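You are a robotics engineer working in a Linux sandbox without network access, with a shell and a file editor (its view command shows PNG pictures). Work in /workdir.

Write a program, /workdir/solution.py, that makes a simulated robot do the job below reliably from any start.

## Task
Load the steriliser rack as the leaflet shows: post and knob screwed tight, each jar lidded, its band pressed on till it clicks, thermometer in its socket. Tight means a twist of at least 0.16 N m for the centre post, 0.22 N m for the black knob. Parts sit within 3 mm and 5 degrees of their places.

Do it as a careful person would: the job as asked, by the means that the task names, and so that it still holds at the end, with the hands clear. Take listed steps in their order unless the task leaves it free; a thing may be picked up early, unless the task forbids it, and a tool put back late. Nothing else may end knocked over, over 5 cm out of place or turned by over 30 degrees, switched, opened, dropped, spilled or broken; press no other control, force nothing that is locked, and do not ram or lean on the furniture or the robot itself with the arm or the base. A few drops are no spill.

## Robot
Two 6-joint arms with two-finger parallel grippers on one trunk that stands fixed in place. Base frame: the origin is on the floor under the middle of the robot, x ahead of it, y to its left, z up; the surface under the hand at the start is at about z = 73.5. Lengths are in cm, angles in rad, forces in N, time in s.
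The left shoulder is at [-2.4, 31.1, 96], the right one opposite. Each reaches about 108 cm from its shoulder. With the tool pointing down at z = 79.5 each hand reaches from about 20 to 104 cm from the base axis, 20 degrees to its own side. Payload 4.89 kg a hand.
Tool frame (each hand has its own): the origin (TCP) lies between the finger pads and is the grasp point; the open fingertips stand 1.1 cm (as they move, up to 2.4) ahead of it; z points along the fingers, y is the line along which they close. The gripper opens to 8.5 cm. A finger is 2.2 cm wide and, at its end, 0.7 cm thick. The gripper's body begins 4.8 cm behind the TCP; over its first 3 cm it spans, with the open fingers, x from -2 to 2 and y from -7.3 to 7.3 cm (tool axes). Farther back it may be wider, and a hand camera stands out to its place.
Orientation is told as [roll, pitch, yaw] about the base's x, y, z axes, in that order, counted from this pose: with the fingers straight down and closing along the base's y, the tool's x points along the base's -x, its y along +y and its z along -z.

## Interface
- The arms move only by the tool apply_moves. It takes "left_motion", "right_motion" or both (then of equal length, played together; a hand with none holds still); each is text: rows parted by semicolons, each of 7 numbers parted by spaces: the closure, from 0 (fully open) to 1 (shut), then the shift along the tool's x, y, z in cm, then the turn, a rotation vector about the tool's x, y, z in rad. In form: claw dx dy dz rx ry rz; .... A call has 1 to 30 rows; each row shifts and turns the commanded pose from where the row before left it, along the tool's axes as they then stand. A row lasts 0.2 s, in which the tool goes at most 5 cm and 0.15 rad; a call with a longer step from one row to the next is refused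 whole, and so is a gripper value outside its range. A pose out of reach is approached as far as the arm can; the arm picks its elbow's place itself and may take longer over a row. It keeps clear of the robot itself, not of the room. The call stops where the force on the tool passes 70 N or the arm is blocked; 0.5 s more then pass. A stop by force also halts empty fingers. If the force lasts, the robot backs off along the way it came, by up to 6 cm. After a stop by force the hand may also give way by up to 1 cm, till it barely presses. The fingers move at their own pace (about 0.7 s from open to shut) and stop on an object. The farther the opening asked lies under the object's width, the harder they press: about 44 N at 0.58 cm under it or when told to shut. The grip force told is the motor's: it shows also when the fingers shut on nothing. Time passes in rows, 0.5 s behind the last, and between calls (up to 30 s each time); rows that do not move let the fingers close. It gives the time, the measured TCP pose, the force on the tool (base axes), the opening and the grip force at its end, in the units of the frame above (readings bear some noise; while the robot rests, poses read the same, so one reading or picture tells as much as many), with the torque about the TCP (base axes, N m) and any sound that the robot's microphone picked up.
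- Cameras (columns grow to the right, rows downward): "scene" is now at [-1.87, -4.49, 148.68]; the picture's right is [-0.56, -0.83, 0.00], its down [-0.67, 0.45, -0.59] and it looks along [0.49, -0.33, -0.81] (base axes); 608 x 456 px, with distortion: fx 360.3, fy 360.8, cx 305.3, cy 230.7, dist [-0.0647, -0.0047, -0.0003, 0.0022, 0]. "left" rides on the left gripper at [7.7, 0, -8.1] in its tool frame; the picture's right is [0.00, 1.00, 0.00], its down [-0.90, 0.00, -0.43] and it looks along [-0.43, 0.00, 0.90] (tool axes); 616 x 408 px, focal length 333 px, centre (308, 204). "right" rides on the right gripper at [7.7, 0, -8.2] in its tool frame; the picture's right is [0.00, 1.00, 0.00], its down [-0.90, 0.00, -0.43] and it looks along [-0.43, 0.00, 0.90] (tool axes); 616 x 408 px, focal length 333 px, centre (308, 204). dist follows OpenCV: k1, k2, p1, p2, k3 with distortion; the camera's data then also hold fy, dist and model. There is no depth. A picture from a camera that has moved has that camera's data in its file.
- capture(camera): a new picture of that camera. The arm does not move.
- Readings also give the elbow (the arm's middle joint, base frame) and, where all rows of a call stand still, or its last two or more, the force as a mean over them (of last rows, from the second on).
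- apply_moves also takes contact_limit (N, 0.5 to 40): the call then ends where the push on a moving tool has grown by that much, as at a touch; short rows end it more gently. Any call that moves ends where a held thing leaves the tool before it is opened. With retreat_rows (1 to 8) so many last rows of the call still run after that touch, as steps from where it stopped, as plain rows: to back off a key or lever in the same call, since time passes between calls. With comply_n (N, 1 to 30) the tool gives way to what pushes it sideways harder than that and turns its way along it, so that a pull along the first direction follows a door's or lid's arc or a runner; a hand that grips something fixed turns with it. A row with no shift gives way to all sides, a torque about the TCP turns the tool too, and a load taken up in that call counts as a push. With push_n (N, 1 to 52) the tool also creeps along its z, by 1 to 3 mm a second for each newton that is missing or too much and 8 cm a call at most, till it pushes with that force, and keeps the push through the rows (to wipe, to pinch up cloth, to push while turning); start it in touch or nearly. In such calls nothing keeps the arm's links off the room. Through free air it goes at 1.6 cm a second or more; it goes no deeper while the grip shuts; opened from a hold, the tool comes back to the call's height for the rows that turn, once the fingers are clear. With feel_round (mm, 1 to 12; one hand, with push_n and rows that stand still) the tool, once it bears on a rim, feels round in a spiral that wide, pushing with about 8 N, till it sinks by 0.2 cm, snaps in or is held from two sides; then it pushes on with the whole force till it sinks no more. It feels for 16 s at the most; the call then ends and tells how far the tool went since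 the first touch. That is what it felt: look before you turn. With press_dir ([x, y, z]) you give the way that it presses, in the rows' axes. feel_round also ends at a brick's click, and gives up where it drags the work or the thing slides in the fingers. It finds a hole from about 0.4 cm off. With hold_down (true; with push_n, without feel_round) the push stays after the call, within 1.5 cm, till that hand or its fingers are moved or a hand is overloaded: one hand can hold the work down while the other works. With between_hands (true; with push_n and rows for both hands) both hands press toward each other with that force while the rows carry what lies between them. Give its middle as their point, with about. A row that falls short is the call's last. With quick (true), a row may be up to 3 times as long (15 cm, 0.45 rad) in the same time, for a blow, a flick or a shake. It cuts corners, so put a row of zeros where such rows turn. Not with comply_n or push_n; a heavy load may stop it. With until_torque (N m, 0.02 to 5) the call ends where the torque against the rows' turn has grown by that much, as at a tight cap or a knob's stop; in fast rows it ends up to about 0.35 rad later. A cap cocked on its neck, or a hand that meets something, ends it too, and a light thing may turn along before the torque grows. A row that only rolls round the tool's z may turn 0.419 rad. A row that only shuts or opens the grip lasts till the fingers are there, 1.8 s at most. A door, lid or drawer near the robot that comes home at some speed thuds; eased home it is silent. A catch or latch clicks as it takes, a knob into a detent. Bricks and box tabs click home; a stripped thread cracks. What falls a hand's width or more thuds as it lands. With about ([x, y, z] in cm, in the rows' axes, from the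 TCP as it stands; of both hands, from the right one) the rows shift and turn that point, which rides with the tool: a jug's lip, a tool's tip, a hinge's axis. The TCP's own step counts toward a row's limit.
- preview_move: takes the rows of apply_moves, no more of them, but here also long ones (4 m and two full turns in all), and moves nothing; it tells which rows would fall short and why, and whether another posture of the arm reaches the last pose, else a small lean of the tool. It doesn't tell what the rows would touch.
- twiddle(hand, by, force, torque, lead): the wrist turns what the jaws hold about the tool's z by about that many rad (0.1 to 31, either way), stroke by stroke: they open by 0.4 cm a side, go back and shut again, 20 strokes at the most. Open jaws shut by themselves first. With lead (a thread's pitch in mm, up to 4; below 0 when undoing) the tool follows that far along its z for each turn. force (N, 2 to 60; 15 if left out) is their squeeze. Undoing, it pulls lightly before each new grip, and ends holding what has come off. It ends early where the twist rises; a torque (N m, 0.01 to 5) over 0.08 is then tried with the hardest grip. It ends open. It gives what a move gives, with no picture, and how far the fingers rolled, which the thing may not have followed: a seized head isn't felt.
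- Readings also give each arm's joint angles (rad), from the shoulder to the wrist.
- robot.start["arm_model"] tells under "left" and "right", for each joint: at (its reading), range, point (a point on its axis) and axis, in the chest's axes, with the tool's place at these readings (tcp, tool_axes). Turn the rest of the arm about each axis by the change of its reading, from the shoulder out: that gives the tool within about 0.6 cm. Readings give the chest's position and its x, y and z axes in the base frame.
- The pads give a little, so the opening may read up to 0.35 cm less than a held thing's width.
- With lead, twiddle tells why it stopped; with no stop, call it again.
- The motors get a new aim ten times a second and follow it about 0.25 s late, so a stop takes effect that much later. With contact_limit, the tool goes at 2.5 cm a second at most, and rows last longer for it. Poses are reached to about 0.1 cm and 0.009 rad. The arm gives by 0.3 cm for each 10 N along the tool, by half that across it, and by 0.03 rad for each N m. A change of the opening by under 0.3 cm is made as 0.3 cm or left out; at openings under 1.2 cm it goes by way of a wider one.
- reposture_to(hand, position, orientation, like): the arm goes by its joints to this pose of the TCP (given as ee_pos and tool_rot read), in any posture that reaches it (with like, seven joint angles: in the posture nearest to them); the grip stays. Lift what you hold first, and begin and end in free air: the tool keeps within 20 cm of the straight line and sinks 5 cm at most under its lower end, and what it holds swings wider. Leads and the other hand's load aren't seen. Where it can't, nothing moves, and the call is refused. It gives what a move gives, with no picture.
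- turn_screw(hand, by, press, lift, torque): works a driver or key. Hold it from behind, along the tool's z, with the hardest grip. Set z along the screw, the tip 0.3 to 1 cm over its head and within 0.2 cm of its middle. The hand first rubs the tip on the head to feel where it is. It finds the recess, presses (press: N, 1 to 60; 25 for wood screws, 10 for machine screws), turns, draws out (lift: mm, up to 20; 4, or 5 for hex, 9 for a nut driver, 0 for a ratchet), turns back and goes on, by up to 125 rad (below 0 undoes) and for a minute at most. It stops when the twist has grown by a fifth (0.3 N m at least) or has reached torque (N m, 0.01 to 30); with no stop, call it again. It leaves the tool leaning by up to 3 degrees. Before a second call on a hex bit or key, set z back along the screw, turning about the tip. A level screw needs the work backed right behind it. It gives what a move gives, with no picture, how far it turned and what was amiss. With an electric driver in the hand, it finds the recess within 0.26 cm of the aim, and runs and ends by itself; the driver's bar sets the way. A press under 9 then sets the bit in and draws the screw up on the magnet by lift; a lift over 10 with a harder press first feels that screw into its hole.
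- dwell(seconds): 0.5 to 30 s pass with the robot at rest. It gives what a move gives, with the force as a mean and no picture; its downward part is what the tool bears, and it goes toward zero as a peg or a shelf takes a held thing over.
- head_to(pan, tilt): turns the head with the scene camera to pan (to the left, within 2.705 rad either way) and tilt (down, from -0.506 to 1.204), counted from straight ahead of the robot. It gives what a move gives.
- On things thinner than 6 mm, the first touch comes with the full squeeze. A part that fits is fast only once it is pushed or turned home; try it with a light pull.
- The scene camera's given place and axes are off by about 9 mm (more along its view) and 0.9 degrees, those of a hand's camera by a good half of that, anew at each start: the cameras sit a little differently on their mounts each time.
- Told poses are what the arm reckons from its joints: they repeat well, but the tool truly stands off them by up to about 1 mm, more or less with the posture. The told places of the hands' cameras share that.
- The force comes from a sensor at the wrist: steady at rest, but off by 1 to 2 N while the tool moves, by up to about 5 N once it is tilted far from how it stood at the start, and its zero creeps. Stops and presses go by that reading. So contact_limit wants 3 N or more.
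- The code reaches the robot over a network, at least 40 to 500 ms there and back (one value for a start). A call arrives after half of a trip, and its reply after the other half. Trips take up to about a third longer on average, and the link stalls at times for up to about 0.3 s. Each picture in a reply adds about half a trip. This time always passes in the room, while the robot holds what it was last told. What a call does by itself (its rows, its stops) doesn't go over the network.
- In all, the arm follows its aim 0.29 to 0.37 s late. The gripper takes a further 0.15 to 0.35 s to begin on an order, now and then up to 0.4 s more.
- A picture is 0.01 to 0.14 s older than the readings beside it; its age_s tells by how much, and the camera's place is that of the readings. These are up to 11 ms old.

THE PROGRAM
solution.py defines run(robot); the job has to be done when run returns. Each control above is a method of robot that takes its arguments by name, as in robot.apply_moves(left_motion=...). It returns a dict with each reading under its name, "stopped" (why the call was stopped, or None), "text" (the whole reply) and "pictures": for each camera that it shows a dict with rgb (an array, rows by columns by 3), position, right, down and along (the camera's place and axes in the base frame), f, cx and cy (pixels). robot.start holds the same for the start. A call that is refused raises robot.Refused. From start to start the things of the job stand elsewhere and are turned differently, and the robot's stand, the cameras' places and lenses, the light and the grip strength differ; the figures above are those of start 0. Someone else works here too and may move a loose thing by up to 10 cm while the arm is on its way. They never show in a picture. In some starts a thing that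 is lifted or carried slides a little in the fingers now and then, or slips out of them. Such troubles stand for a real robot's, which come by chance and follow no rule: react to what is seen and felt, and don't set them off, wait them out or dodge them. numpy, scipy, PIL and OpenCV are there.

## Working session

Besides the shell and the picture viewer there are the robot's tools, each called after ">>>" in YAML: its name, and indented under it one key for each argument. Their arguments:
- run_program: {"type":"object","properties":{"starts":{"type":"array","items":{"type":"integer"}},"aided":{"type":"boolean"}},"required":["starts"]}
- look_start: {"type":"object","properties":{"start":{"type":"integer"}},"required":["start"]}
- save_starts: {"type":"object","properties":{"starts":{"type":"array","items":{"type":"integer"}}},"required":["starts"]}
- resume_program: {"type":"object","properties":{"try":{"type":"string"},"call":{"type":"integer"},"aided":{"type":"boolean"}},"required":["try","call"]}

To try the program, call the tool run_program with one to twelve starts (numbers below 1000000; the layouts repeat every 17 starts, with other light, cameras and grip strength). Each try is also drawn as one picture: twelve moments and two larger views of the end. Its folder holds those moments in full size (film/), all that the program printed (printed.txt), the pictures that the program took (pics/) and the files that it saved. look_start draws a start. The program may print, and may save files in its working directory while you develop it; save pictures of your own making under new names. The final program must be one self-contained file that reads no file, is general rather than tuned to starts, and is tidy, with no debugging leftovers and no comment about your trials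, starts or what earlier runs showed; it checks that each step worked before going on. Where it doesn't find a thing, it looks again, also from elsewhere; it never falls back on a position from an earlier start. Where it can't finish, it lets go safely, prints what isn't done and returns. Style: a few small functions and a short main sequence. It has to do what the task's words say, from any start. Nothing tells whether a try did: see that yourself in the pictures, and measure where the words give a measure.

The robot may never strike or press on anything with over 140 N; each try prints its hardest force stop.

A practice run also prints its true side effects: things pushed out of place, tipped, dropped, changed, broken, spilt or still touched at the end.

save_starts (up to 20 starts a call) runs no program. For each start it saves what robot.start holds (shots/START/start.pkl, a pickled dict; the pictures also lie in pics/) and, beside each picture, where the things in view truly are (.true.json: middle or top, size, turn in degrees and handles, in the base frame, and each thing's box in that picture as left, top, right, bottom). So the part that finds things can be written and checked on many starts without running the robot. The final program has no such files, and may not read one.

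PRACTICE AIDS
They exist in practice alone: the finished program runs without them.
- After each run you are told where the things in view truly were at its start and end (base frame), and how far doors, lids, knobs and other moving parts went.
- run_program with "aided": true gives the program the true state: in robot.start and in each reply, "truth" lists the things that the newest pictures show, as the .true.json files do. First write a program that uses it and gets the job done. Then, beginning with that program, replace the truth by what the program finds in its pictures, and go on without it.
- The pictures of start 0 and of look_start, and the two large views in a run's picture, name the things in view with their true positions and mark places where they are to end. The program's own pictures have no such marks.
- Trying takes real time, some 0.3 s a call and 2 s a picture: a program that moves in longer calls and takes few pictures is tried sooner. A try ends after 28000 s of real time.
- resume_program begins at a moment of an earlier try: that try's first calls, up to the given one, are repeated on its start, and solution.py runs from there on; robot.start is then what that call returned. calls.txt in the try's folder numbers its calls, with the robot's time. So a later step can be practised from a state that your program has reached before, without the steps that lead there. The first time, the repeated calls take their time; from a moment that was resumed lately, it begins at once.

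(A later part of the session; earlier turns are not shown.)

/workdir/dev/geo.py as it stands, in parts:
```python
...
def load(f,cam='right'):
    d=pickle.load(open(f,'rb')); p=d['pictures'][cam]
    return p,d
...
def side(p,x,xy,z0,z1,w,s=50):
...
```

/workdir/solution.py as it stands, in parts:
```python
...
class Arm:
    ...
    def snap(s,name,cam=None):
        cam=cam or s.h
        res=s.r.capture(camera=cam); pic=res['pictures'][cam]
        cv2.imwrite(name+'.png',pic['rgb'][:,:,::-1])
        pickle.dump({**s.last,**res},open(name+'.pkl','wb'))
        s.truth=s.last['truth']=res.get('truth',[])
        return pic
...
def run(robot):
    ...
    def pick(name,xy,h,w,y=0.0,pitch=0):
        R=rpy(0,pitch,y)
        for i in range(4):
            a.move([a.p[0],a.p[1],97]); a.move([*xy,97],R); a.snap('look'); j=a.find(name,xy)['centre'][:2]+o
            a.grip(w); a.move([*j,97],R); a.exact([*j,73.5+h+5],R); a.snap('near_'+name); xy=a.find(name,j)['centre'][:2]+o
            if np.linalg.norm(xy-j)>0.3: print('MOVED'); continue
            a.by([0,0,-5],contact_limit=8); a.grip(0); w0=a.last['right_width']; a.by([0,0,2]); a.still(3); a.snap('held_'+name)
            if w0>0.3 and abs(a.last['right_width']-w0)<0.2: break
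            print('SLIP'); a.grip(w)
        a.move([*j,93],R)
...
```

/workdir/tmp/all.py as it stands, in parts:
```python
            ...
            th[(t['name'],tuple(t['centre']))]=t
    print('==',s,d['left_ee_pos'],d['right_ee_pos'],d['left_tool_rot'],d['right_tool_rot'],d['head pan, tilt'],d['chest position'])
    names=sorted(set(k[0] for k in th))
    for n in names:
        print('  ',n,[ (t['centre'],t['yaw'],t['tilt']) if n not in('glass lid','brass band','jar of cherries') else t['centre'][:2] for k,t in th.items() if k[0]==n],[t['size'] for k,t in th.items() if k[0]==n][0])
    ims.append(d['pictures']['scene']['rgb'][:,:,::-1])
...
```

View /workdir/tmp/m.png

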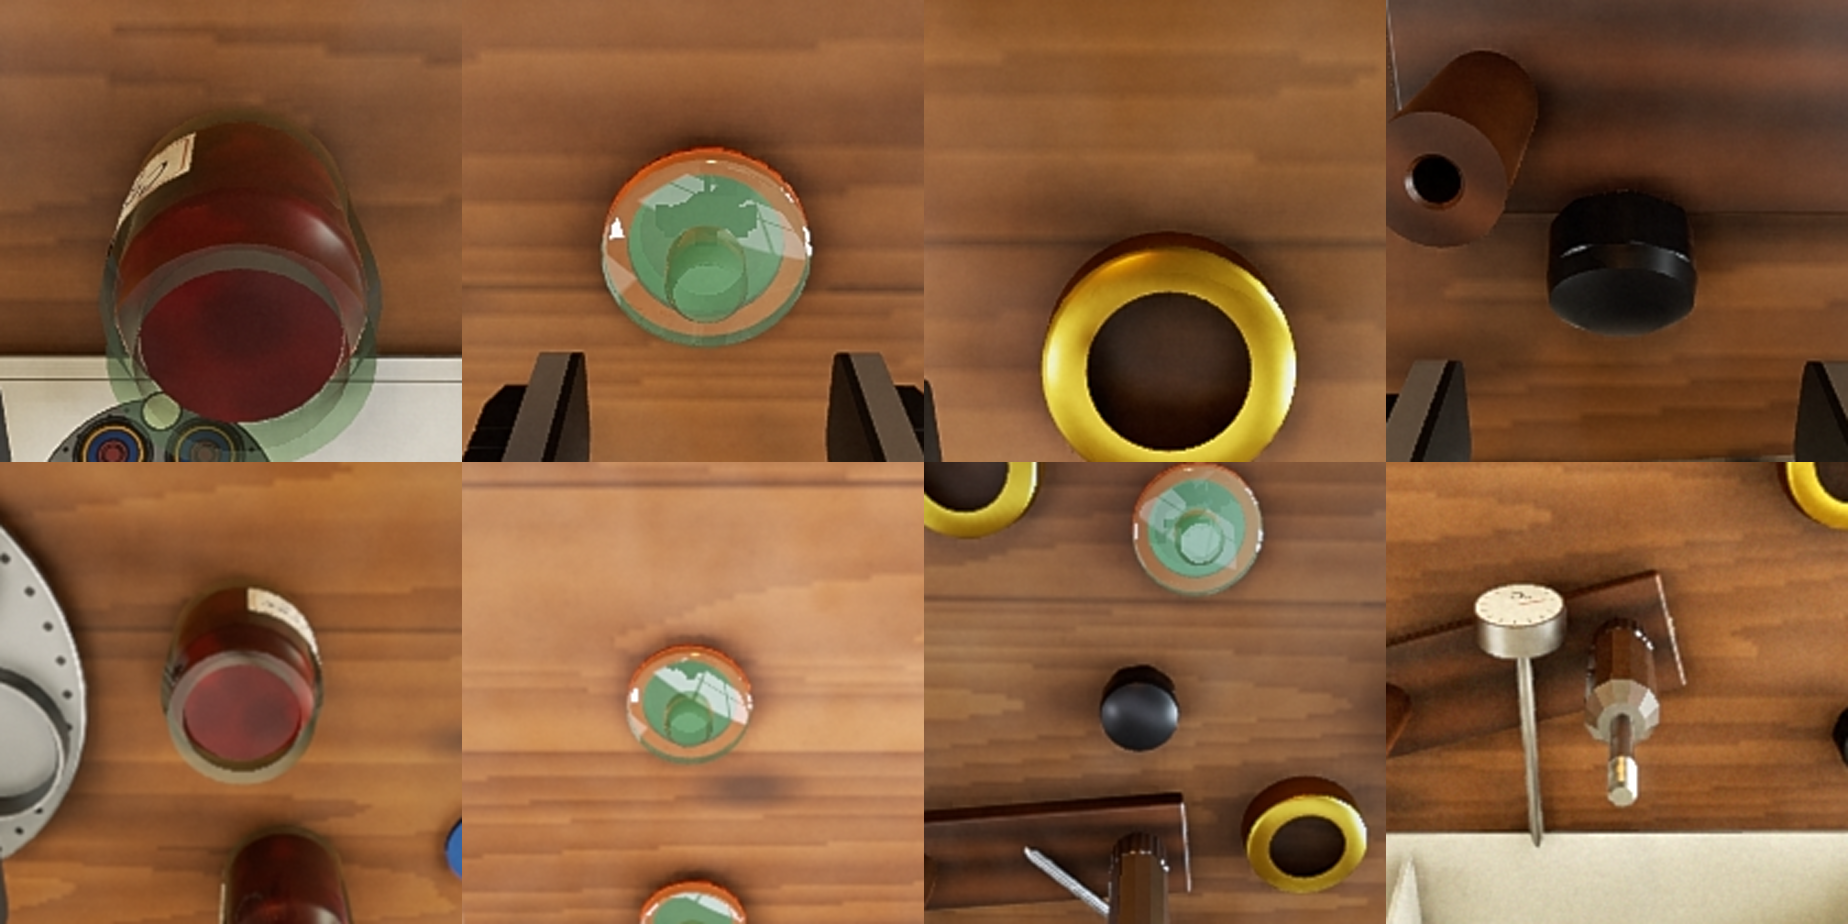

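```bash
mkdir -p /workdir/src && cd /workdir && cat > src/a_head.py <<'E'
"""Load the steriliser rack as its leaflet shows, with the right arm and its hand camera.

Lengths are in cm. A pose is a 4 x 4 matrix. A part's own frame lies in the middle of its
foot, with z along its axis; the rack's x points from its socket to its stud.
"""
from dataclasses import dataclass
from functools import cached_property

import cv2
import numpy as np
from numpy.linalg import inv, norm
from scipy.optimize import least_squares
from scipy.spatial.transform import Rotation

TABLE = 73.5
WORK_AREA = (16, 96, -120, 30)


class Unfinished(Exception):
    """A step could not be done."""


# ---------------------------------------------------------------- geometry

def frame(place=(0, 0, 0), yaw=0.0, pitch=0.0, roll=0.0):
    pose = np.eye(4)
    pose[:3, :3] = Rotation.from_euler('xyz', [roll, pitch, yaw]).as_matrix()
    pose[:3, 3] = place
    return pose


def nudges(steps):
    """Poses for rows of a shift and a rotation vector."""
    poses = np.tile(np.eye(4), (len(steps), 1, 1))
    poses[:, :3, :3] = Rotation.from_rotvec(steps[:, 3:]).as_matrix()
    poses[:, :3, 3] = steps[:, :3]
    return poses


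def carry(pose, points):
    """Points of a pose's frame (or of a stack of poses) in the outer frame."""
    return points @ np.swapaxes(pose[..., :3, :3], -1, -2) + pose[..., None, :3, 3]


def circle(radius, height, count, start=0.0):
    angles = start + np.arange(count) * 2 * np.pi / count
    return np.c_[radius * np.cos(angles), radius * np.sin(angles), np.full(count, float(height))]


def lean(pose):
    return np.arccos(np.clip(pose[2, 2], -1, 1))


def heading(pose):
    return np.arctan2(pose[1, 0], pose[0, 0])


def apart(a, b):
    """Level distance of two poses."""
    return norm(a[:2, 3] - b[:2, 3])


def raised(pose, by):
    return frame((0, 0, by)) @ pose


E
cat > src/b_models.py <<'E'
# ---------------------------------------------------------------- the things

GREY, WHITE, WIRE, BLACK, DARK, CHERRY, GREEN, YELLOW, BLUE = range(9)
ALL, NEAR, FAR, SIDES = (-1, 1), (0, 1), (-1, 0), (-0.09, 0.09)


def edge(colour, points, normals, depth=1.0, arc=ALL):
    """Edge points with `colour` for `depth` behind their normals, seen on `arc` of the part."""
    normals = np.broadcast_to(normals, points.shape)
    return np.c_[points, normals, np.tile([colour, depth, *arc], (len(points), 1))]


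def rim(colour, radius, height, count=36, at=(0, 0, 0), **kw):
    """A circular edge; a negative radius has the colour outside."""
    return edge(colour, circle(abs(radius), height, count) + at, circle(np.sign(radius), 0, count), **kw)


def wall(colour, radius, heights):
    """The two outlines of a cylinder."""
    return np.vstack([rim(colour, radius, h, depth=radius, arc=SIDES) for h in heights])


def line(colour, start, end, normal, count):
    return edge(colour, np.linspace(start, end, count), normal)


def rod(radius, low, high, at=(0, 0, 0)):
    """Points on a cylinder's side."""
    heights = np.linspace(low, high, 2 + int(high - low))
    return np.vstack([circle(radius, h, 6 + int(8 * radius)) for h in heights]) + at


def sheet(corner, one, other):
    """Points on a parallelogram."""
    one, other = (np.linspace((0, 0, 0), v, 2 + int(norm(v) / 1.2)) for v in (one, other))
    return (corner + one[:, None] + other).reshape(-1, 3)


@dataclass(eq=False)
class Kind:
    name: str
    edges: list           # what the camera matches
    body: list            # surface points, for keeping clear
    sure: float           # the match from which on it counts as seen
    count: int = 1
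    yaws: tuple = (0.0,)  # the turns in which it looks different
    rest: tuple = (0, 0)  # height and pitch of its frame as it lies about

    def __post_init__(self):
        self.edges, self.body = np.vstack(self.edges), np.vstack(self.body)


POCKETS = circle(6.62, 1.2, 5)
RINGS = circle(6.57, 0, 5)
SOCKET = np.array([-9.3, 0, 1.2])
HOLES = np.vstack([circle(2.78, 1.2, 10, np.pi / 10), circle(9.65, 1.2, 40)])
BOARD = np.array([15.2, 0, 26.5])

RACK = Kind('rack', [rim(GREY, 10.4, 1.15, 60), rim(YELLOW, 0.8, 5.6, 12, SOCKET * [1, 1, 0], depth=0.2)],
            [rod(10.4, 0, 1.2), rod(0.8, 0, 4.5, SOCKET), *(rod(3.2, 0, 1.6, at) for at in POCKETS)], 0.4)
POST = Kind('post', [rim(GREY, 1.28, 6.9, depth=0.4), rim(GREY, 0.42, 12.3, 12, depth=0.4), wall(GREY, 0.42, (11, 11.5, 12))],
            [rod(1.3, 0, 7.2), rod(0.45, 7, 12.4)], 0.25, rest=(1.2, 0))
JAR = Kind('jar', [rim(CHERRY, 1.9, 6.8)], [rod(2.9, 0, 5.8), rod(2.45, 6, 7.4)], 0.25, 5)
LID = Kind('lid', [rim(GREEN, 1.85, 0.3)], [rod(2.45, 0, 1.2), rod(0.9, 1, 3.1)], 0.25, 5)
BAND = Kind('band', [rim(YELLOW, -1.85, 1.55, depth=0.4), rim(YELLOW, 2.8, 1.45, depth=0.4)], [rod(2.9, 0, 1.6)], 0.3, 5)
STAR = Kind('star', [rim(BLUE, r, 0.25, 14, at, depth=0.4) for r in (-1.27, 2.2) for at in RINGS],
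            [rod(1.25, 0, 2.6), *(rod(2.2, 0, 0.5, at) for at in RINGS)], 0.3,
            yaws=np.arange(0, 2 * np.pi / 5, 0.1))
KNOB = Kind('knob', [rim(BLACK, 1.7, 2.0, arc=FAR), rim(BLACK, 1.6, 0, arc=NEAR), wall(BLACK, 1.68, (0.4, 1, 1.6))],
            [rod(1.7, 0, 2.3)], 0.3)
THERMOMETER = Kind('thermometer', [wall(WIRE, 0.25, np.linspace(1, 11, 11)), wall(GREY, 1.8, np.linspace(12.1, 13.2, 5))],
                   [rod(0.25, 0, 12), rod(1.8, 11.95, 13.4)], 0.25,
                   yaws=np.arange(0, 2 * np.pi, 0.08), rest=(0.15, 1.44))
BLOCK = Kind('block', [line(DARK, (-7, y, 0.6), (7, y, 0.6), (0, np.sign(y), 0), 10) for y in (-2.6, 2.6)]
             + [line(DARK, (x, -2, 0.6), (x, 2, 0.6), (np.sign(x), 0, 0), 4) for x in (-7.5, 7.5)]
             + [rim(BLACK, 0.45, 6, 10, (5.2, 0, 0), depth=0.45)],
             [sheet((-7.5, -2.6, 1.2), (15, 0, 0), (0, 5.2, 0)), rod(1.15, 1, 6, (5.2, 0, 0))], 0.15,
             yaws=np.arange(0, 2 * np.pi, 0.1))
EASEL = Kind('easel', [line(WHITE, (0, -20, 0.2), (0, 20, 0.2), (-1, 0, 0), 20)]
             + [line(WHITE, (0.6, y, 0.2), (2, y, 0.2), (0, np.sign(y), 0), 4) for y in (-21, 21)],
             [sheet((0, -21, 0), BOARD, (0, 42, 0))], 0.4, 2, np.arange(-0.3, 0.31, 0.03))
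EASEL_BACK = Kind('easel', [EASEL.edges],
                  [sheet((19.3, -21, 0), BOARD * [-1, 1, 1], (0, 42, 0))]
                  + [sheet((0.8, y, 0), (5, 0, 24), (8, 0, 0)) for y in (-12.6, 12.6)], 0.4)


@dataclass(eq=False)
class Thing:
    kind: Kind
    pose: np.ndarray

    def points(self):
        return carry(self.pose, self.kind.body)


def fingertip(width):
    """How far the fingertips stand ahead of the TCP."""
    return np.sqrt(5.7 ** 2 - (width / 2 - 0.6) ** 2) - 3.27


def finger_boxes(width):
    """Corners (low, high) of pad, holder and linkage of both fingers, in the tool's frame."""
    y, tip = width / 2, fingertip(width)
    one = np.array([[(-1.1, y, tip - 3.8), (1.1, y + 0.7, tip)],
                    [(-0.9, y, tip - 3.8), (0.9, y + 1.35, tip - 0.5)],
                    [(-1.7, y - 0.2, -5.5), (1.7, y + 3.3, tip - 3.7)]])
    return np.vstack([one, np.sort(one * [1, -1, 1], axis=1)])


def hand_boxes(width):
    """The fingers, then gripper body, camera and wrist."""
    span = min(7.3, width / 2 + 4.6)
    return np.vstack([finger_boxes(width), [[(-2, -span, -9), (2, span, -4.8)],
                                            [(-3.8, -4.2, -19), (3.8, 4.2, -8)],
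                                            [(3, -1.8, -12), (9.6, 1.8, -6.2)],
                                            [(-5.5, -5.5, -34), (5.5, 5.5, -19)]]])


E
cat > src/c_vision.py <<'E'
# ---------------------------------------------------------------- seeing

def soft(value):
    return 0.5 + 0.5 * np.tanh(value)


def colour_masks(rgb):
    """How much each pixel is of each colour, with the table's wood as the reference."""
    image = cv2.GaussianBlur(rgb.astype(np.float32), (0, 0), 0.6) + 6
    r, g, b = cv2.split(image)
    wood = (g > 0.45 * r) & (g < 0.78 * r) & (b > 0.3 * g) & (b < 0.85 * g) & (r > 60)
    if wood.mean() > 0.05:
        image = image / np.median(image[wood], axis=0) * np.float32([166, 112, 70])
    r, g, b = cv2.split(np.log(image / 166))
    grey = soft((b - r + 0.45) / 0.2)
    ridge = cv2.morphologyEx(b, cv2.MORPH_TOPHAT, np.ones((13, 13)))
    return [grey * soft((r + 0.75) / 0.25),
            grey * soft((g + 0.2) / 0.2),
            soft((ridge - 0.35) / 0.2),
            soft((-r - 0.8) / 0.3) * soft((b - r + 0.4) / 0.2),
            soft((-g - 0.85) / 0.25),
            soft((r + b - 2 * g - 0.55) / 0.45) * soft((r - g - 0.55) / 0.25),
            soft((g - r + 0.03) / 0.2) * soft((g - b + 0.05) / 0.1),
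            soft((g - b - 0.8) / 0.3) * soft((g + 0.4) / 0.25) * soft((g - r + 0.4) / 0.1),
            soft((b - r - 0.2) / 0.35)]


class View:
    """One picture of the hand camera; `mount` corrects the camera's told pose."""

    def __init__(self, picture, tool, width, mount):
        self.picture, self.tool, self.width = picture, tool, width
        self.told = frame(picture['position'])
        self.told[:3, :3] = np.transpose([picture[axis] for axis in ('right', 'down', 'along')])
        self.pose = self.told @ mount
        self.lens = np.array([[picture['f'], 0, picture['cx'] - 0.5], [0, picture['f'], picture['cy'] - 0.5], [0, 0, 1]])

    def pixels(self, points, pose=None):
        seen = carry(inv(self.pose if pose is None else pose), points) @ self.lens.T
        return (seen[..., :2] / np.maximum(seen[..., 2:], 0.5)).astype(np.float32)

    @cached_property
    def masks(self):
        """The colour masks, unknown (nan) where the fingers are."""
        hidden = np.zeros(self.picture['rgb'].shape[:2], np.uint8)
        for low, high in finger_boxes(self.width):
            corners = np.stack(np.meshgrid(*zip(low - 0.08, high + 0.08)), -1).reshape(-1, 3)
            cv2.fillConvexPoly(hidden, cv2.convexHull(self.pixels(carry(self.tool, corners)).astype(np.int32)), 1)
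        return [np.where(hidden, np.float32('nan'), mask) for mask in colour_masks(self.picture['rgb'])]

    def sample(self, colour, points):
        return cv2.remap(self.masks[colour], self.pixels(points), None, cv2.INTER_LINEAR, borderValue=np.nan)


def probes(kind, pose, eye, margin):
    """Per colour, the points just inside and just outside the edges that show from `eye`."""
    toward = carry(inv(pose), eye[None])[0, :2]
    facing = kind.edges[:, 3:5] @ toward / max(norm(toward), 1e-3)
    edges = kind.edges[(facing >= kind.edges[:, 8] - 1e-6) & (facing <= kind.edges[:, 9] + 1e-6)]
    for colour in np.unique(edges[:, 6]):
        own = edges[edges[:, 6] == colour]
        yield int(colour), own[:, :3] - own[:, 3:6] * np.minimum(margin, own[:, 7:8]), own[:, :3] + own[:, 3:6] * margin


def match(views, kind, poses, margin):
    """For each pose, the mean colour contrast across the kind's edges."""
    total, seen, wanted = np.zeros((3, len(poses)))
    for view in views:
        for colour, inside, outside in probes(kind, poses[0], view.pose[:3, 3], margin):
            contrast = view.sample(colour, carry(poses, inside)) - view.sample(colour, carry(poses, outside))
            total += np.nansum(contrast, 1)
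            seen += np.isfinite(contrast).sum(1)
            wanted += len(inside) / len(views)
    return total / np.maximum(seen, 0.5 * wanted)


def fit(views, kind, pose, spread, about=None):
    """Best pose near `pose`, and its match. `spread` is the doubt in the axes of `about`."""
    about = pose if about is None else about
    random = np.random.default_rng(0)
    mean, cov = np.zeros(6), np.diag(np.square(spread))
    for margin in np.geomspace(np.clip(max(spread[:3]), 0.2, 0.6), 0.08, 12):
        steps = random.multivariate_normal(mean, cov, 500)
        steps[0] = mean
        scores = match(views, kind, about @ nudges(steps) @ inv(about) @ pose, margin)
        best = steps[np.argsort(scores)[-40:]]
        mean, cov = best.mean(0), 1.2 * np.cov(best.T) + 0.1 * cov
    pose = about @ nudges(mean[None]) @ inv(about) @ pose
    return pose[0], match(views, kind, pose, 0.2)[0]


def scan(views, kind, area=WORK_AREA, step=0.5):
    """The likeliest places of a kind within an area of the table, best first."""
    size = (int((area[1] - area[0]) / step), int((area[3] - area[2]) / step))
    maps, poses = [], []
    for yaw in kind.yaws:
        pose = frame((area[0], area[2], TABLE + kind.rest[0]), yaw, kind.rest[1])
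        total, seen, wanted = np.zeros(size[::-1], np.float32), 0, 0
        for colour, inside, outside in probes(kind, pose, pose[:3, 3] + [0, 0, 1], 0.45):
            wanted += len(inside)
            for view in views:
                project = view.lens @ inv(view.pose)[:3]
                for pair in zip(carry(pose, inside), carry(pose, outside)):
                    a, b = (cv2.warpPerspective(view.masks[colour], np.c_[project[:, :2] * step, project @ [*point, 1]], size,
                                                flags=cv2.INTER_LINEAR | cv2.WARP_INVERSE_MAP, borderValue=np.nan) for point in pair)
                    known = np.isfinite(a - b)
                    total += np.where(known, a - b, 0)
                    seen += known.astype(np.float32)
        maps.append(total / np.maximum(seen, wanted * min(len(views), 1.5)))
        poses.append(pose)
    score, turn = np.max(maps, 0), np.argmax(maps, 0)
    peaks = np.argwhere(score == cv2.dilate(score, np.ones((13, 13))))
    peaks = peaks[np.argsort(-score[tuple(peaks.T)])[:kind.count + 3]]
    return [(frame((column * step, row * step, 0)) @ poses[turn[row, column]], score[row, column]) for row, column in peaks]


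E
cat > dev/mk.py <<'E'
import glob,sys
src=''.join(open(f).read() for f in sorted(glob.glob('/workdir/src/*.py'))).rstrip()+'\n'
open('/workdir/main.py','w').write(src)
if len(sys.argv)>1:
    open('/workdir/solution.py','w').write(src+(''.join(open('/workdir/dev/%s.py'%h).read() for h in sys.argv[1:]) if sys.argv[1]!='final' else ''))
E
cat > dev/off.py <<'E'
import sys,json,pickle,time; sys.path.insert(0,'/workdir')
import numpy as np, cv2
import main as M
from main import *
CAM=np.eye(4); CAM[:3,:3]=np.array([[0,1,0],[-0.9028,0,-0.43],[-0.43,0,0.9028]]).T; CAM[:3,3]=[7.7,0,-8.15]
def view(f,mount=np.eye(4),w=None):
    d=pickle.load(open(f,'rb')); p=d['pictures']['right']
    v=View(p,None,w or d.get('right_width',8.53),mount)
    v.tool=v.told@inv(CAM)
    if 'right_ee_pos' in d:
        r=d['right_tool_rot']; v.tool=frame(d['right_ee_pos'],r[2],r[1],r[0])@np.diag([-1.,1,-1,1])
    v.d=d
    return v
NAMES={'rack':'steriliser','post':'centre post','jar':'jar of','lid':'glass lid','band':'brass band','star':'star','knob':'knob','thermometer':'thermo','block':'block','easel':'leaflet'}
def truth(s,kind):
    out=[]
    for t in json.load(open(f'/workdir/data/{s}/truth.json')):
        if NAMES[kind.name] in t['name'] and not any(norm(np.subtract(t['centre'],o['centre']))<1 for o in out): out.append(t)
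    return out
def draw(v,kind,pose,size=140,z=3,mask=None):
    im=v.picture['rgb'][:,:,::-1].copy() if mask is None else cv2.cvtColor((np.nan_to_num(v.masks[mask],nan=.3)*255).astype(np.uint8),cv2.COLOR_GRAY2BGR)
    P=np.vstack([carry(pose,i) for c,i,o in probes(kind,pose,v.pose[:3,3],0)]); uv=v.pixels(P)
    c=((uv.max(0)+uv.min(0))/2).astype(int); im=cv2.getRectSubPix(im,(size+1,size+1),(float(c[0]),float(c[1]))); im=cv2.resize(im,None,fx=z,fy=z,interpolation=cv2.INTER_CUBIC)
    for u in (uv-c+size//2+.5)*z-.5: cv2.circle(im,tuple(np.round(u*4).astype(int)),4,(255,255,0),-1,cv2.LINE_AA,2)
    return im
def grid(L,n,f='tmp/m.png'):
    L=list(L)
    while len(L)%n: L.append(L[0]*0)
    cv2.imwrite('/workdir/'+f,np.vstack([np.hstack(L[i:i+n]) for i in range(0,len(L),n)]))
E
python dev/mk.py; python - <<'E'
import sys; sys.path.insert(0,'dev')
from off import *
v=view('data/15/survey5.pkl'); v2=view('data/15/survey1.pkl')
L=[v.picture['rgb'][:,:,::-1]]+[cv2.cvtColor((np.nan_to_num((v if i in(0,1,2,3,4) else v2).masks[i],nan=.3)*255).astype(np.uint8),cv2.COLOR_GRAY2BGR) for i in range(9)]+[v2.picture['rgb'][:,:,::-1]]
grid(L,3)
E
```

```text
(no output)
```

View /workdir/tmp/m.png

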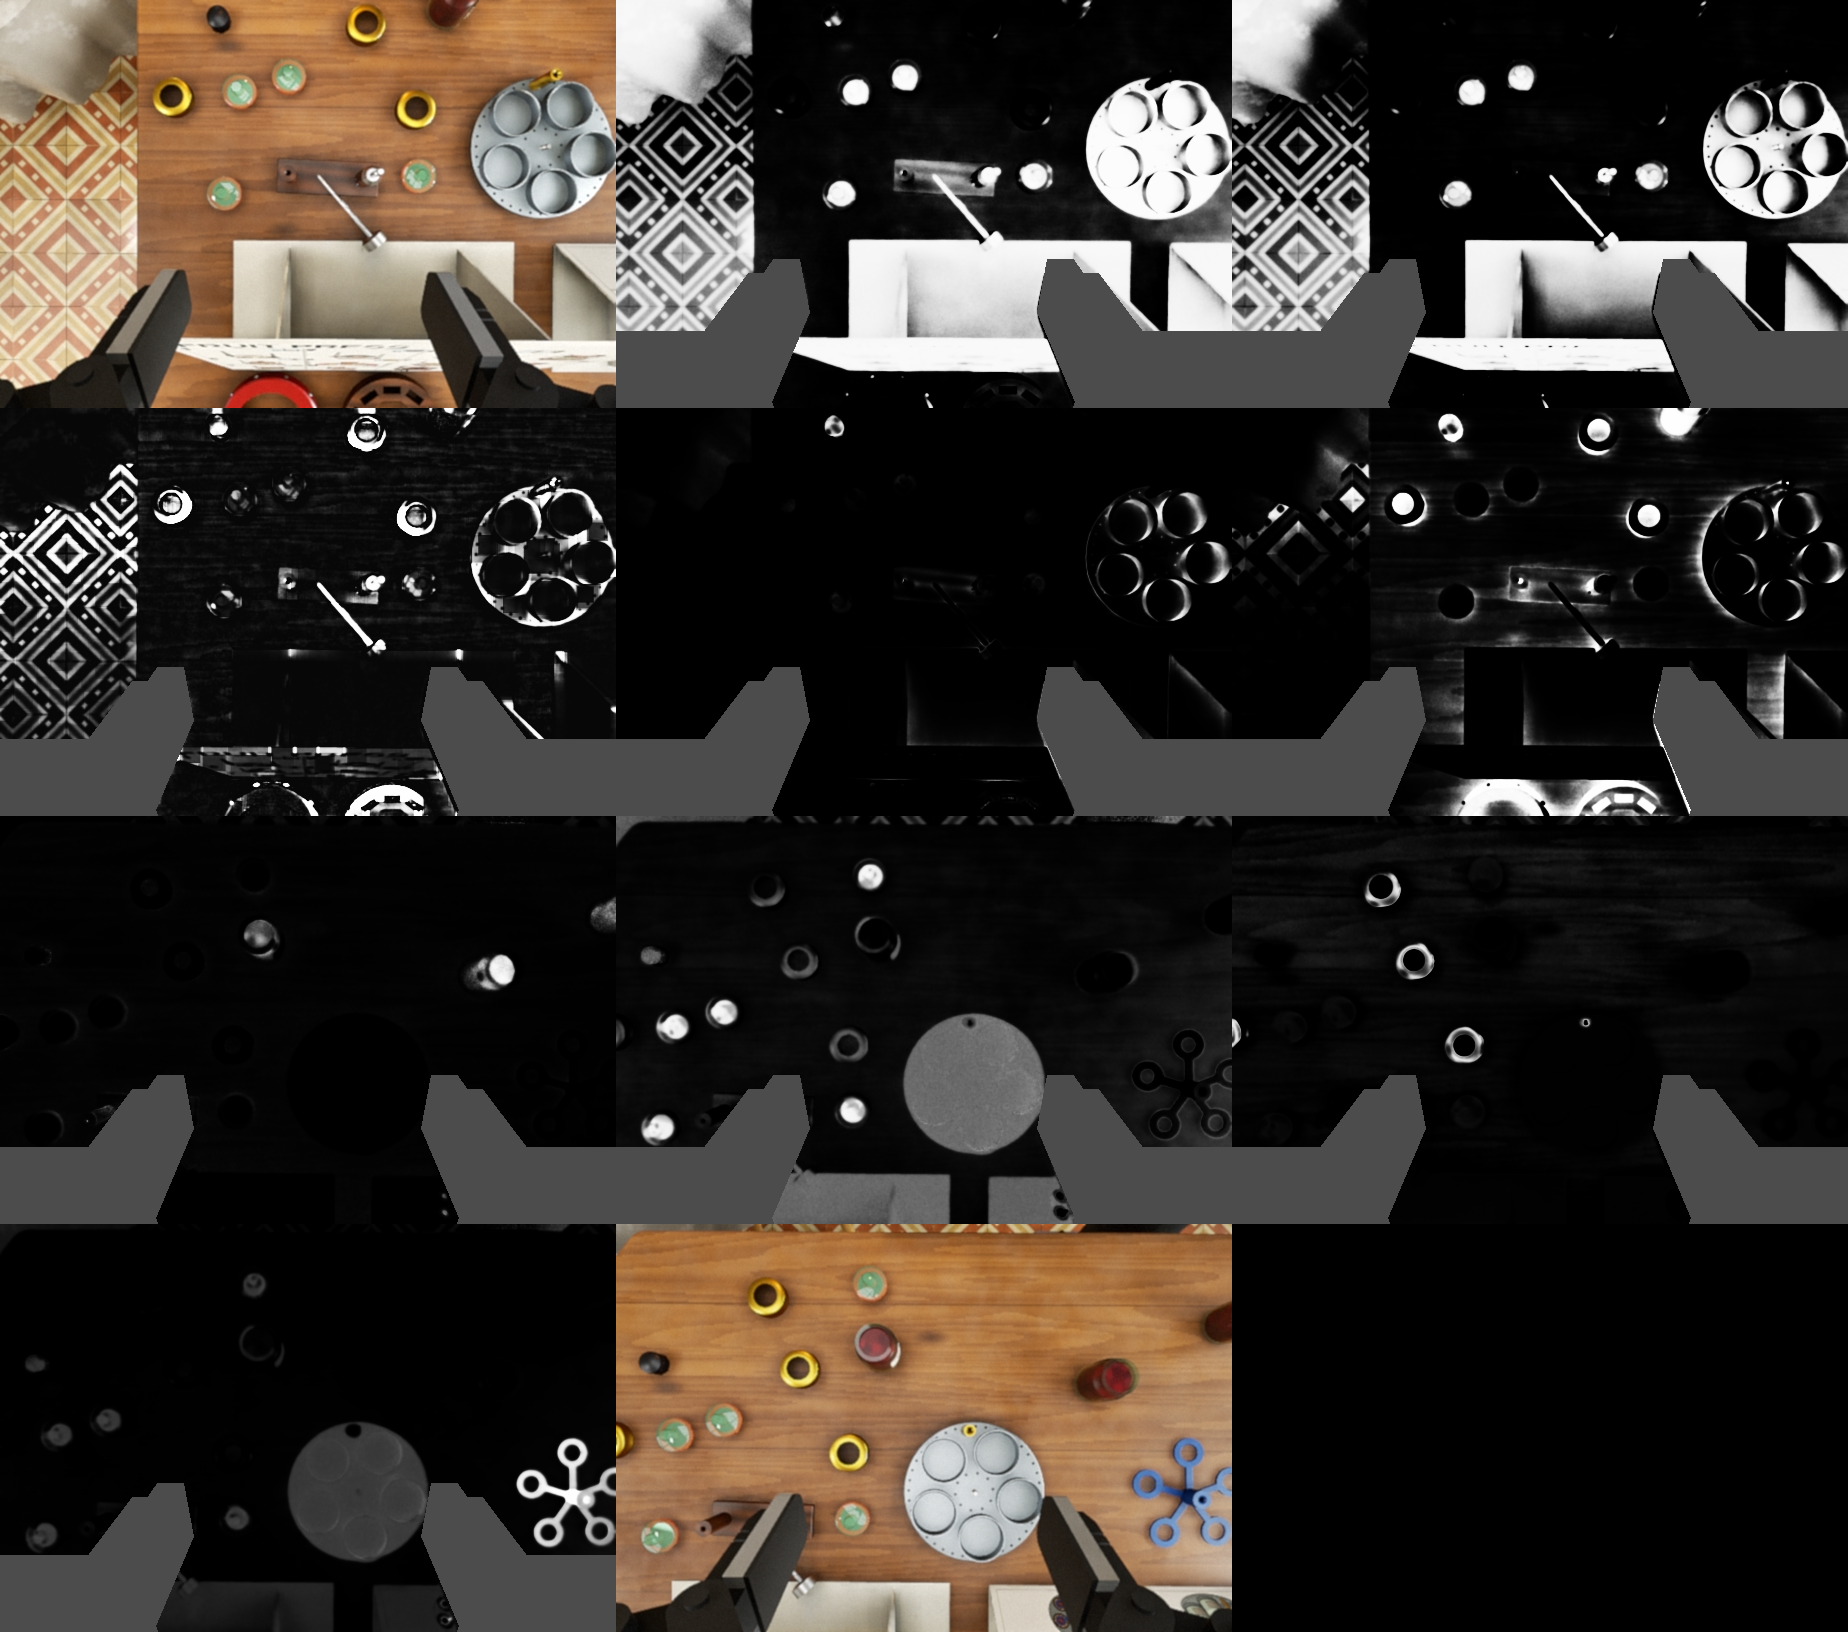

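```bash
cd /workdir && python - <<'E'
s=open('src/c_vision.py').read()
s=s.replace("""    grey = soft((b - r + 0.45) / 0.2)
""","""    grey = soft((b - r + 0.4) / 0.2) * soft((r + 0.7) / 0.25)
""").replace("""[grey * soft((r + 0.75) / 0.25),""","[grey,").replace("soft((ridge - 0.35) / 0.2),","soft((ridge - 0.35) / 0.2) * soft((b + 0.6) / 0.25),").replace("soft((-g - 0.85) / 0.25),","soft((-r - 0.25) / 0.3),")
s=s.replace("soft((r + b - 2 * g - 0.55) / 0.45) * soft((r - g - 0.55) / 0.25),","soft((r + b - 2 * g - 0.4) / 0.35) * soft((r - g - 0.35) / 0.2),")
s+='''def hole_pixels(view, rack):
    """The rack's holes that show in a view, and their pixels."""
    grey = cv2.GaussianBlur(view.picture['rgb'].astype(np.float32).mean(2), (0, 0), 0.7)
    dark = 1 - grey / (cv2.morphologyEx(grey, cv2.MORPH_CLOSE, np.ones((13, 13))) + 1)
    count, labels, stats, _ = cv2.connectedComponentsWithStats((dark > 0.25).astype(np.uint8))
    expected = view.pixels(carry(rack, HOLES))
    for label in range(1, count):
        wide, high, area = stats[label, 2:]
        if area >= 6 and max(wide, high) < 12 and area > 0.55 * wide * high:
            spot = labels == label
            middle = np.average(np.argwhere(spot)[:, ::-1], axis=0, weights=dark[spot] - 0.2)
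            gaps = norm(expected - middle, axis=1)
            if gaps.min() < 4:
                yield [*HOLES[gaps.argmin()], *middle]


def calibrate(views, rack):
    """The camera's true mount and the rack's pose, from the rack's holes in several views."""
    found = [np.reshape(list(hole_pixels(view, fit([view], RACK, rack, (1, 1, 0.4, 0, 0, 0.08))[0])), (-1, 5)) for view in views]

    def solved(x):
        return nudges(x[None, :6])[0], rack @ frame(x[6:9], x[9])

    def misses(x):
        mount, pose = solved(x)
        gaps = [view.pixels(carry(pose, holes[:, :3]), view.told @ mount) - holes[:, 3:] for view, holes in zip(views, found)]
        return np.r_[np.vstack(gaps).ravel(), x[:3] * 0.5]

    result = least_squares(misses, np.zeros(10), loss='soft_l1', f_scale=0.3)
    good = sum(len(holes) > 12 for holes in found) >= 4 and np.median(abs(result.fun)) < 0.5
    return solved(result.x) if good else None


'''
s=s.replace("return (seen[..., :2] / np.maximum(seen[..., 2:], 0.5)).astype(np.float32)","return seen[..., :2] / np.maximum(seen[..., 2:], 0.5)")
s=s.replace("self.pixels(points), None","self.pixels(points).astype(np.float32), None")
open('src/c_vision.py','w').write(s)
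E
python dev/mk.py; cat > dev/t_cal.py <<'E'
import sys,os; sys.path.insert(0,'dev')
from off import *
out={}
for s in range(17):
    t0=time.time()
    S=[view(f'data/{s}/survey{i}.pkl') for i in range(6) if os.path.exists(f'data/{s}/survey{i}.pkl')]
    r=scan(S,RACK)[0]; 
    c=np.array([r[0]@frame(yaw=y) for y in np.arange(0,6.28,0.03)]); r0=c[match(S,RACK,c,0.3).argmax()]
    V=[view(f'data/{s}/rack{i}.pkl') for i in range(5)]
    res=calibrate(V,r0); t=truth(s,RACK)[0]
    if res is None: print(s,'FAIL'); continue
    m,rk=res; out[s]=res
    print(s,'%.2f'%r[1],(rk[:3,3]-[*t['centre'][:2],73.5]).round(2),'dyaw %.1f'%((np.degrees(heading(rk))-t['yaw']-90+180)%360-180),m[:3,3].round(2),Rotation.from_matrix(m[:3,:3]).as_rotvec().round(3),'%.1fs'%(time.time()-t0))
pickle.dump(out,open('tmp/cals.pkl','wb'))
E
python dev/t_cal.py
```

```text
0 0.61 [-0.17  0.16  0.05] dyaw -0.6 [-0.24 -0.01  0.56] [-0.001 -0.001  0.004] 0.7s
1 FAIL
2 0.68 [0.2  0.02 0.1 ] dyaw -0.8 [0.51 0.25 0.39] [-0.003  0.     0.019] 0.7s
3 FAIL
4 0.53 [0.15 0.1  0.03] dyaw 0.9 [ 0.14  0.55 -0.37] [ 0.     0.005 -0.008] 0.7s
5 0.61 [ 0.19 -0.08  0.16] dyaw -1.2 [0.15 0.1  0.47] [ 0.002 -0.     0.018] 0.7s
6 FAIL
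7 0.59 [-0.1  -0.14  0.07] dyaw -0.4 [0.07 0.43 0.43] [-0.003  0.01  -0.004] 0.7s
8 FAIL
9 FAIL
10 FAIL
11 0.60 [-0.05  0.1   0.13] dyaw 0.6 [-0.44 -0.16  0.28] [ 0.007 -0.    -0.01 ] 0.7s
12 FAIL
13 FAIL
14 0.67 [ 0.04 -0.15  0.1 ] dyaw -0.4 [-0.87  0.5   0.  ] [ 0.004 -0.003  0.013] 0.8s
15 FAIL
16 0.60 [0.1  0.11 0.07] dyaw -0.1 [ 0.18 -0.37  0.46] [ 0.001 -0.008 -0.001] 0.8s
```

```bash
cd /workdir && python - <<'E'
import sys,os; sys.path.insert(0,'dev')
from off import *
L=[]
for s in [1,3,8]:
    S=[view(f'data/{s}/survey{i}.pkl') for i in range(6) if os.path.exists(f'data/{s}/survey{i}.pkl')]
    r=scan(S,RACK)[0]; 
    c=np.array([r[0]@frame(yaw=y) for y in np.arange(0,6.28,0.03)]); r0=c[match(S,RACK,c,0.3).argmax()]
    print(r0[:3,3],np.degrees(heading(r0)),truth(s,RACK)[0])
    for i in range(5):
        v=view(f'data/{s}/rack{i}.pkl'); p,sc=fit([v],RACK,r0,(1,1,.4,0,0,.08)); H=np.reshape(list(hole_pixels(v,p)),(-1,5)); print(i,p[:3,3].round(2),np.degrees(heading(p)).round(1),sc.round(2),len(H))
        im=v.picture['rgb'][:,:,::-1].copy()
        for u in v.pixels(carry(p,HOLES)): cv2.circle(im,tuple(u.round().astype(int)),1,(0,0,255),-1)
        for u in H[:,3:]: cv2.circle(im,tuple(u.round().astype(int)),4,(0,255,0),1)
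        L.append(im[50:350,150:470])
grid(L,5)
E
```

```text
[ 68.  -45.5  73.5] 139.22874421679003 {'name': 'steriliser rack', 'centre': [67.9, -44.9, 76.3], 'size': [20.8, 20.8, 5.7], 'yaw': 178.0, 'tilt': 0, 'foot_top_z': [73.5, 79.2]}
0 [ 67.78 -45.03  75.11] 135.6 0.74 0
1 [ 68.16 -45.65  74.88] 154.9 0.55 10
2 [ 67.17 -45.05  74.71] 110.1 0.66 0
3 [ 67.85 -44.56  75.04] 159.7 0.77 33
4 [ 67.86 -43.97  74.78] 164.6 0.63 10
[ 55.  -39.5  73.5] -103.88786557652205 {'name': 'steriliser rack', 'centre': [55.2, -39.5, 76.3], 'size': [20.8, 20.8, 5.7], 'yaw': -90.0, 'tilt': 0, 'foot_top_z': [73.5, 79.2]}
0 [ 55.01 -39.4   74.21] -101.9 0.74 10
1 [ 55.03 -39.74  74.24] -83.8 0.54 1
2 [ 54.74 -39.39  74.05] -110.0 0.67 21
3 [ 55.16 -39.33  74.29] -124.3 0.69 23
4 [ 55.17 -39.13  74.12] -109.0 0.55 30
[ 53.5 -40.5  73.5] -119.35772604505424 {'name': 'steriliser rack', 'centre': [53.6, -41.0, 76.3], 'size': [20.8, 20.8, 5.7], 'yaw': -90.0, 'tilt': 0, 'foot_top_z': [73.5, 79.2]}
0 [ 53.47 -40.37  72.53] -125.8 0.76 24
1 [ 52.98 -40.6   72.72] -122.7 0.55 0
2 [ 53.91 -40.4   72.59] -111.5 0.67 10
3 [ 54.06 -40.84  72.55] -131.0 0.73 1
4 [ 54.15 -41.36  72.69] -122.2 0.58 0
```

View /workdir/tmp/m.png

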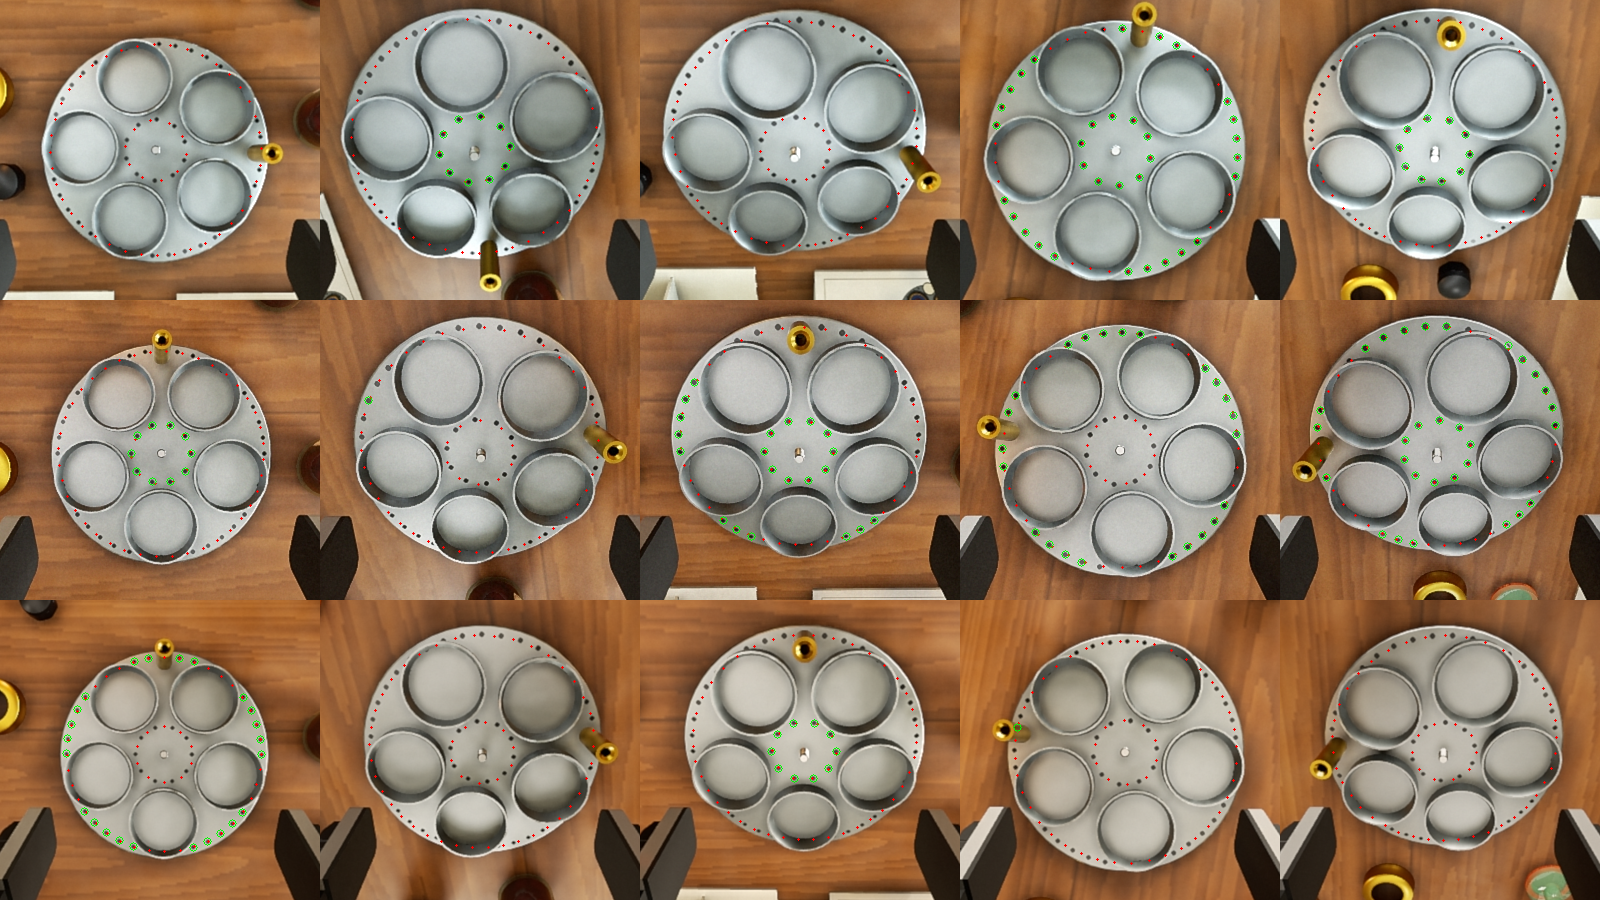

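```bash
cd /workdir && python - <<'E'
s=open('src/b_models.py').read()
s=s.replace("GREY, WHITE, WIRE, BLACK, DARK, CHERRY, GREEN, YELLOW, BLUE = range(9)","GREY, WHITE, WIRE, SPOT, BLACK, DARK, CHERRY, GREEN, YELLOW, BLUE = range(10)")
a=s.index("RACK = Kind"); b=s.index("POST = Kind")
s=s[:a]+'''PLATE = Kind('rack', [rim(GREY, 10.4, 1.15, 60)], [rod(10.4, 0, 3.4)], 0.4)
SLEEVE = Kind('socket', [rim(YELLOW, 0.8, 4.4, 24, SOCKET, depth=0.2)], [rod(0.8, 0, 4.5, SOCKET)], 0.2)
RACK = Kind('rack', [PLATE.edges, SLEEVE.edges, *(rim(SPOT, 0.2, 0, 3, at, depth=0.2) for at in HOLES)],
            [PLATE.body, SLEEVE.body], 0.3)
'''+s[b:]
open('src/b_models.py','w').write(s)
s=open('src/c_vision.py').read()
s=s.replace("""    return [grey,""","""    pit = cv2.morphologyEx(g, cv2.MORPH_BLACKHAT, np.ones((13, 13)))
    return [grey,""").replace("""            soft((-r - 0.8)""","""            soft((pit - 0.3) / 0.25),
            soft((-r - 0.8)""")
a=s.index("def hole_pixels"); b=s.index("    expected = view")
s=s[:a]+'''def turned_to_socket(views, plate):
    """The rack's pose, given that of its round plate."""
    turns = np.array([plate @ frame(yaw=yaw) for yaw in np.arange(0, 2 * np.pi, 0.02)])
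    return turns[match(views, SLEEVE, turns, 0.4).argmax()]


def hole_pixels(view, rack):
    """The rack's holes that show in a view, and their pixels."""
    dark = np.nan_to_num(view.masks[SPOT])
    count, labels, stats, _ = cv2.connectedComponentsWithStats((dark > 0.4).astype(np.uint8))
'''+s[b:]
s=s.replace("weights=dark[spot] - 0.2","weights=dark[spot] - 0.35").replace("(1, 1, 0.4, 0, 0, 0.08)","(0.7, 0.7, 0.4, 0, 0, 0.03)")
open('src/c_vision.py','w').write(s)
s=open('dev/t_cal.py').read()
s=s.replace("scan(S,RACK)","scan(S,PLATE)").replace("    c=np.array([r[0]@frame(yaw=y) for y in np.arange(0,6.28,0.03)]); r0=c[match(S,RACK,c,0.3).argmax()]\n","").replace("    res=calibrate(V,r0)","    r0=turned_to_socket(V,r[0]); res=calibrate(V,r0)")
s=s.replace("'%.1fs'%(time.time()-t0))","'%.1fs'%(time.time()-t0),end=' ')\n    V=[view(f'data/{s}/rack{i}.pkl',m) for i in range(5)]; F=[fit([v],RACK,rk@frame((.2,-.2,0),.02),(.3,.3,0,0,0,.02)) for v in V]; print('err %.3f %.4f sc %.2f'%(max(apart(p,rk) for p,_ in F),max(abs(heading(inv(rk)@p)) for p,_ in F),min(c for _,c in F)),[len(list(hole_pixels(v,rk))) for v in V])")
open('dev/t_cal.py','w').write(s)
E
python dev/mk.py; python dev/t_cal.py
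```

```text
0 0.68 [-0.17  0.16  0.04] dyaw -0.6 [-0.24 -0.01  0.56] [-0.001 -0.001  0.005] 0.9s err 0.078 0.0029 sc 0.57 [32, 32, 30, 34, 30]
1 0.44 [0.17 0.02 0.08] dyaw 0.1 [0.21 0.25 1.6 ] [-0.002 -0.001 -0.003] 1.0s err 0.030 0.0021 sc 0.52 [32, 32, 31, 33, 29]
2 0.73 [0.2  0.02 0.1 ] dyaw -0.8 [0.52 0.26 0.39] [-0.003  0.     0.019] 1.0s err 0.058 0.0012 sc 0.58 [33, 32, 30, 34, 31]
3 0.63 [-0.13  0.01  0.12] dyaw -0.1 [-0.25  0.27  0.74] [0.005 0.006 0.003] 1.1s err 0.060 0.0024 sc 0.58 [33, 32, 30, 34, 30]
4 0.59 [0.15 0.1  0.03] dyaw 0.9 [ 0.14  0.56 -0.37] [ 0.001  0.005 -0.008] 1.1s err 0.068 0.0024 sc 0.58 [29, 31, 30, 33, 31]
5 0.75 [ 0.19 -0.08  0.15] dyaw -1.2 [0.16 0.1  0.47] [ 0.002 -0.     0.019] 1.0s err 0.028 0.0010 sc 0.51 [30, 33, 31, 35, 30]
6 0.74 [0.19 0.12 0.04] dyaw 0.1 [ 0.08 -0.56  0.23] [0.002 0.004 0.006] 1.0s err 0.055 0.0023 sc 0.57 [34, 31, 30, 34, 30]
7 0.66 [-0.1  -0.15  0.08] dyaw -0.4 [0.06 0.44 0.43] [-0.003  0.01  -0.003] 1.0s err 0.038 0.0018 sc 0.53 [31, 31, 29, 34, 29]
8 0.52 [-0.13 -0.04  0.07] dyaw 0.5 [-0.18  0.22 -0.96] [ 0.005 -0.012 -0.013] 1.0s err 0.033 0.0021 sc 0.59 [34, 31, 30, 34, 29]
9 0.44 [-0.06 -0.    0.07] dyaw -0.2 [0.27 0.05 1.33] [-0.002 -0.009  0.003] 1.0s err 0.041 0.0027 sc 0.54 [33, 32, 30, 34, 30]
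10 0.78 [-0.19  0.04  0.11] dyaw 0.5 [ 0.11 -0.19  0.2 ] [-0.006  0.015 -0.019] 0.9s err 0.054 0.0020 sc 0.55 [33, 31, 30, 34, 30]
11 0.71 [-0.05  0.1   0.13] dyaw 0.7 [-0.44 -0.16  0.28] [ 0.007 -0.    -0.01 ] 1.0s err 0.043 0.0015 sc 0.57 [33, 30, 30, 34, 31]
12 0.69 [0.11 0.1  0.03] dyaw -0.0 [-0.11 -0.07 -0.4 ] [ 0.003 -0.003  0.012] 1.0s err 0.045 0.0010 sc 0.57 [31, 32, 30, 34, 31]
13 0.66 [0.07 0.16 0.02] dyaw -0.2 [-0.12 -0.48 -0.67] [-0.005  0.005  0.002] 1.0s err 0.035 0.0013 sc 0.53 [34, 32, 30, 34, 30]
14 0.74 [ 0.04 -0.15  0.1 ] dyaw -0.4 [-0.87  0.5   0.  ] [ 0.003 -0.003  0.014] 1.0s err 0.056 0.0015 sc 0.56 [30, 31, 30, 35, 29]
15 0.63 [-0.02  0.13  0.13] dyaw -0.1 [ 0.15 -0.08 -0.29] [ 0.004 -0.005 -0.003] 0.9s err 0.030 0.0007 sc 0.52 [34, 32, 30, 33, 31]
16 0.66 [0.1  0.11 0.08] dyaw -0.2 [ 0.18 -0.36  0.45] [ 0.001 -0.008 -0.   ] 0.9s err 0.028 0.0011 sc 0.54 [33, 31, 30, 34, 30]
```

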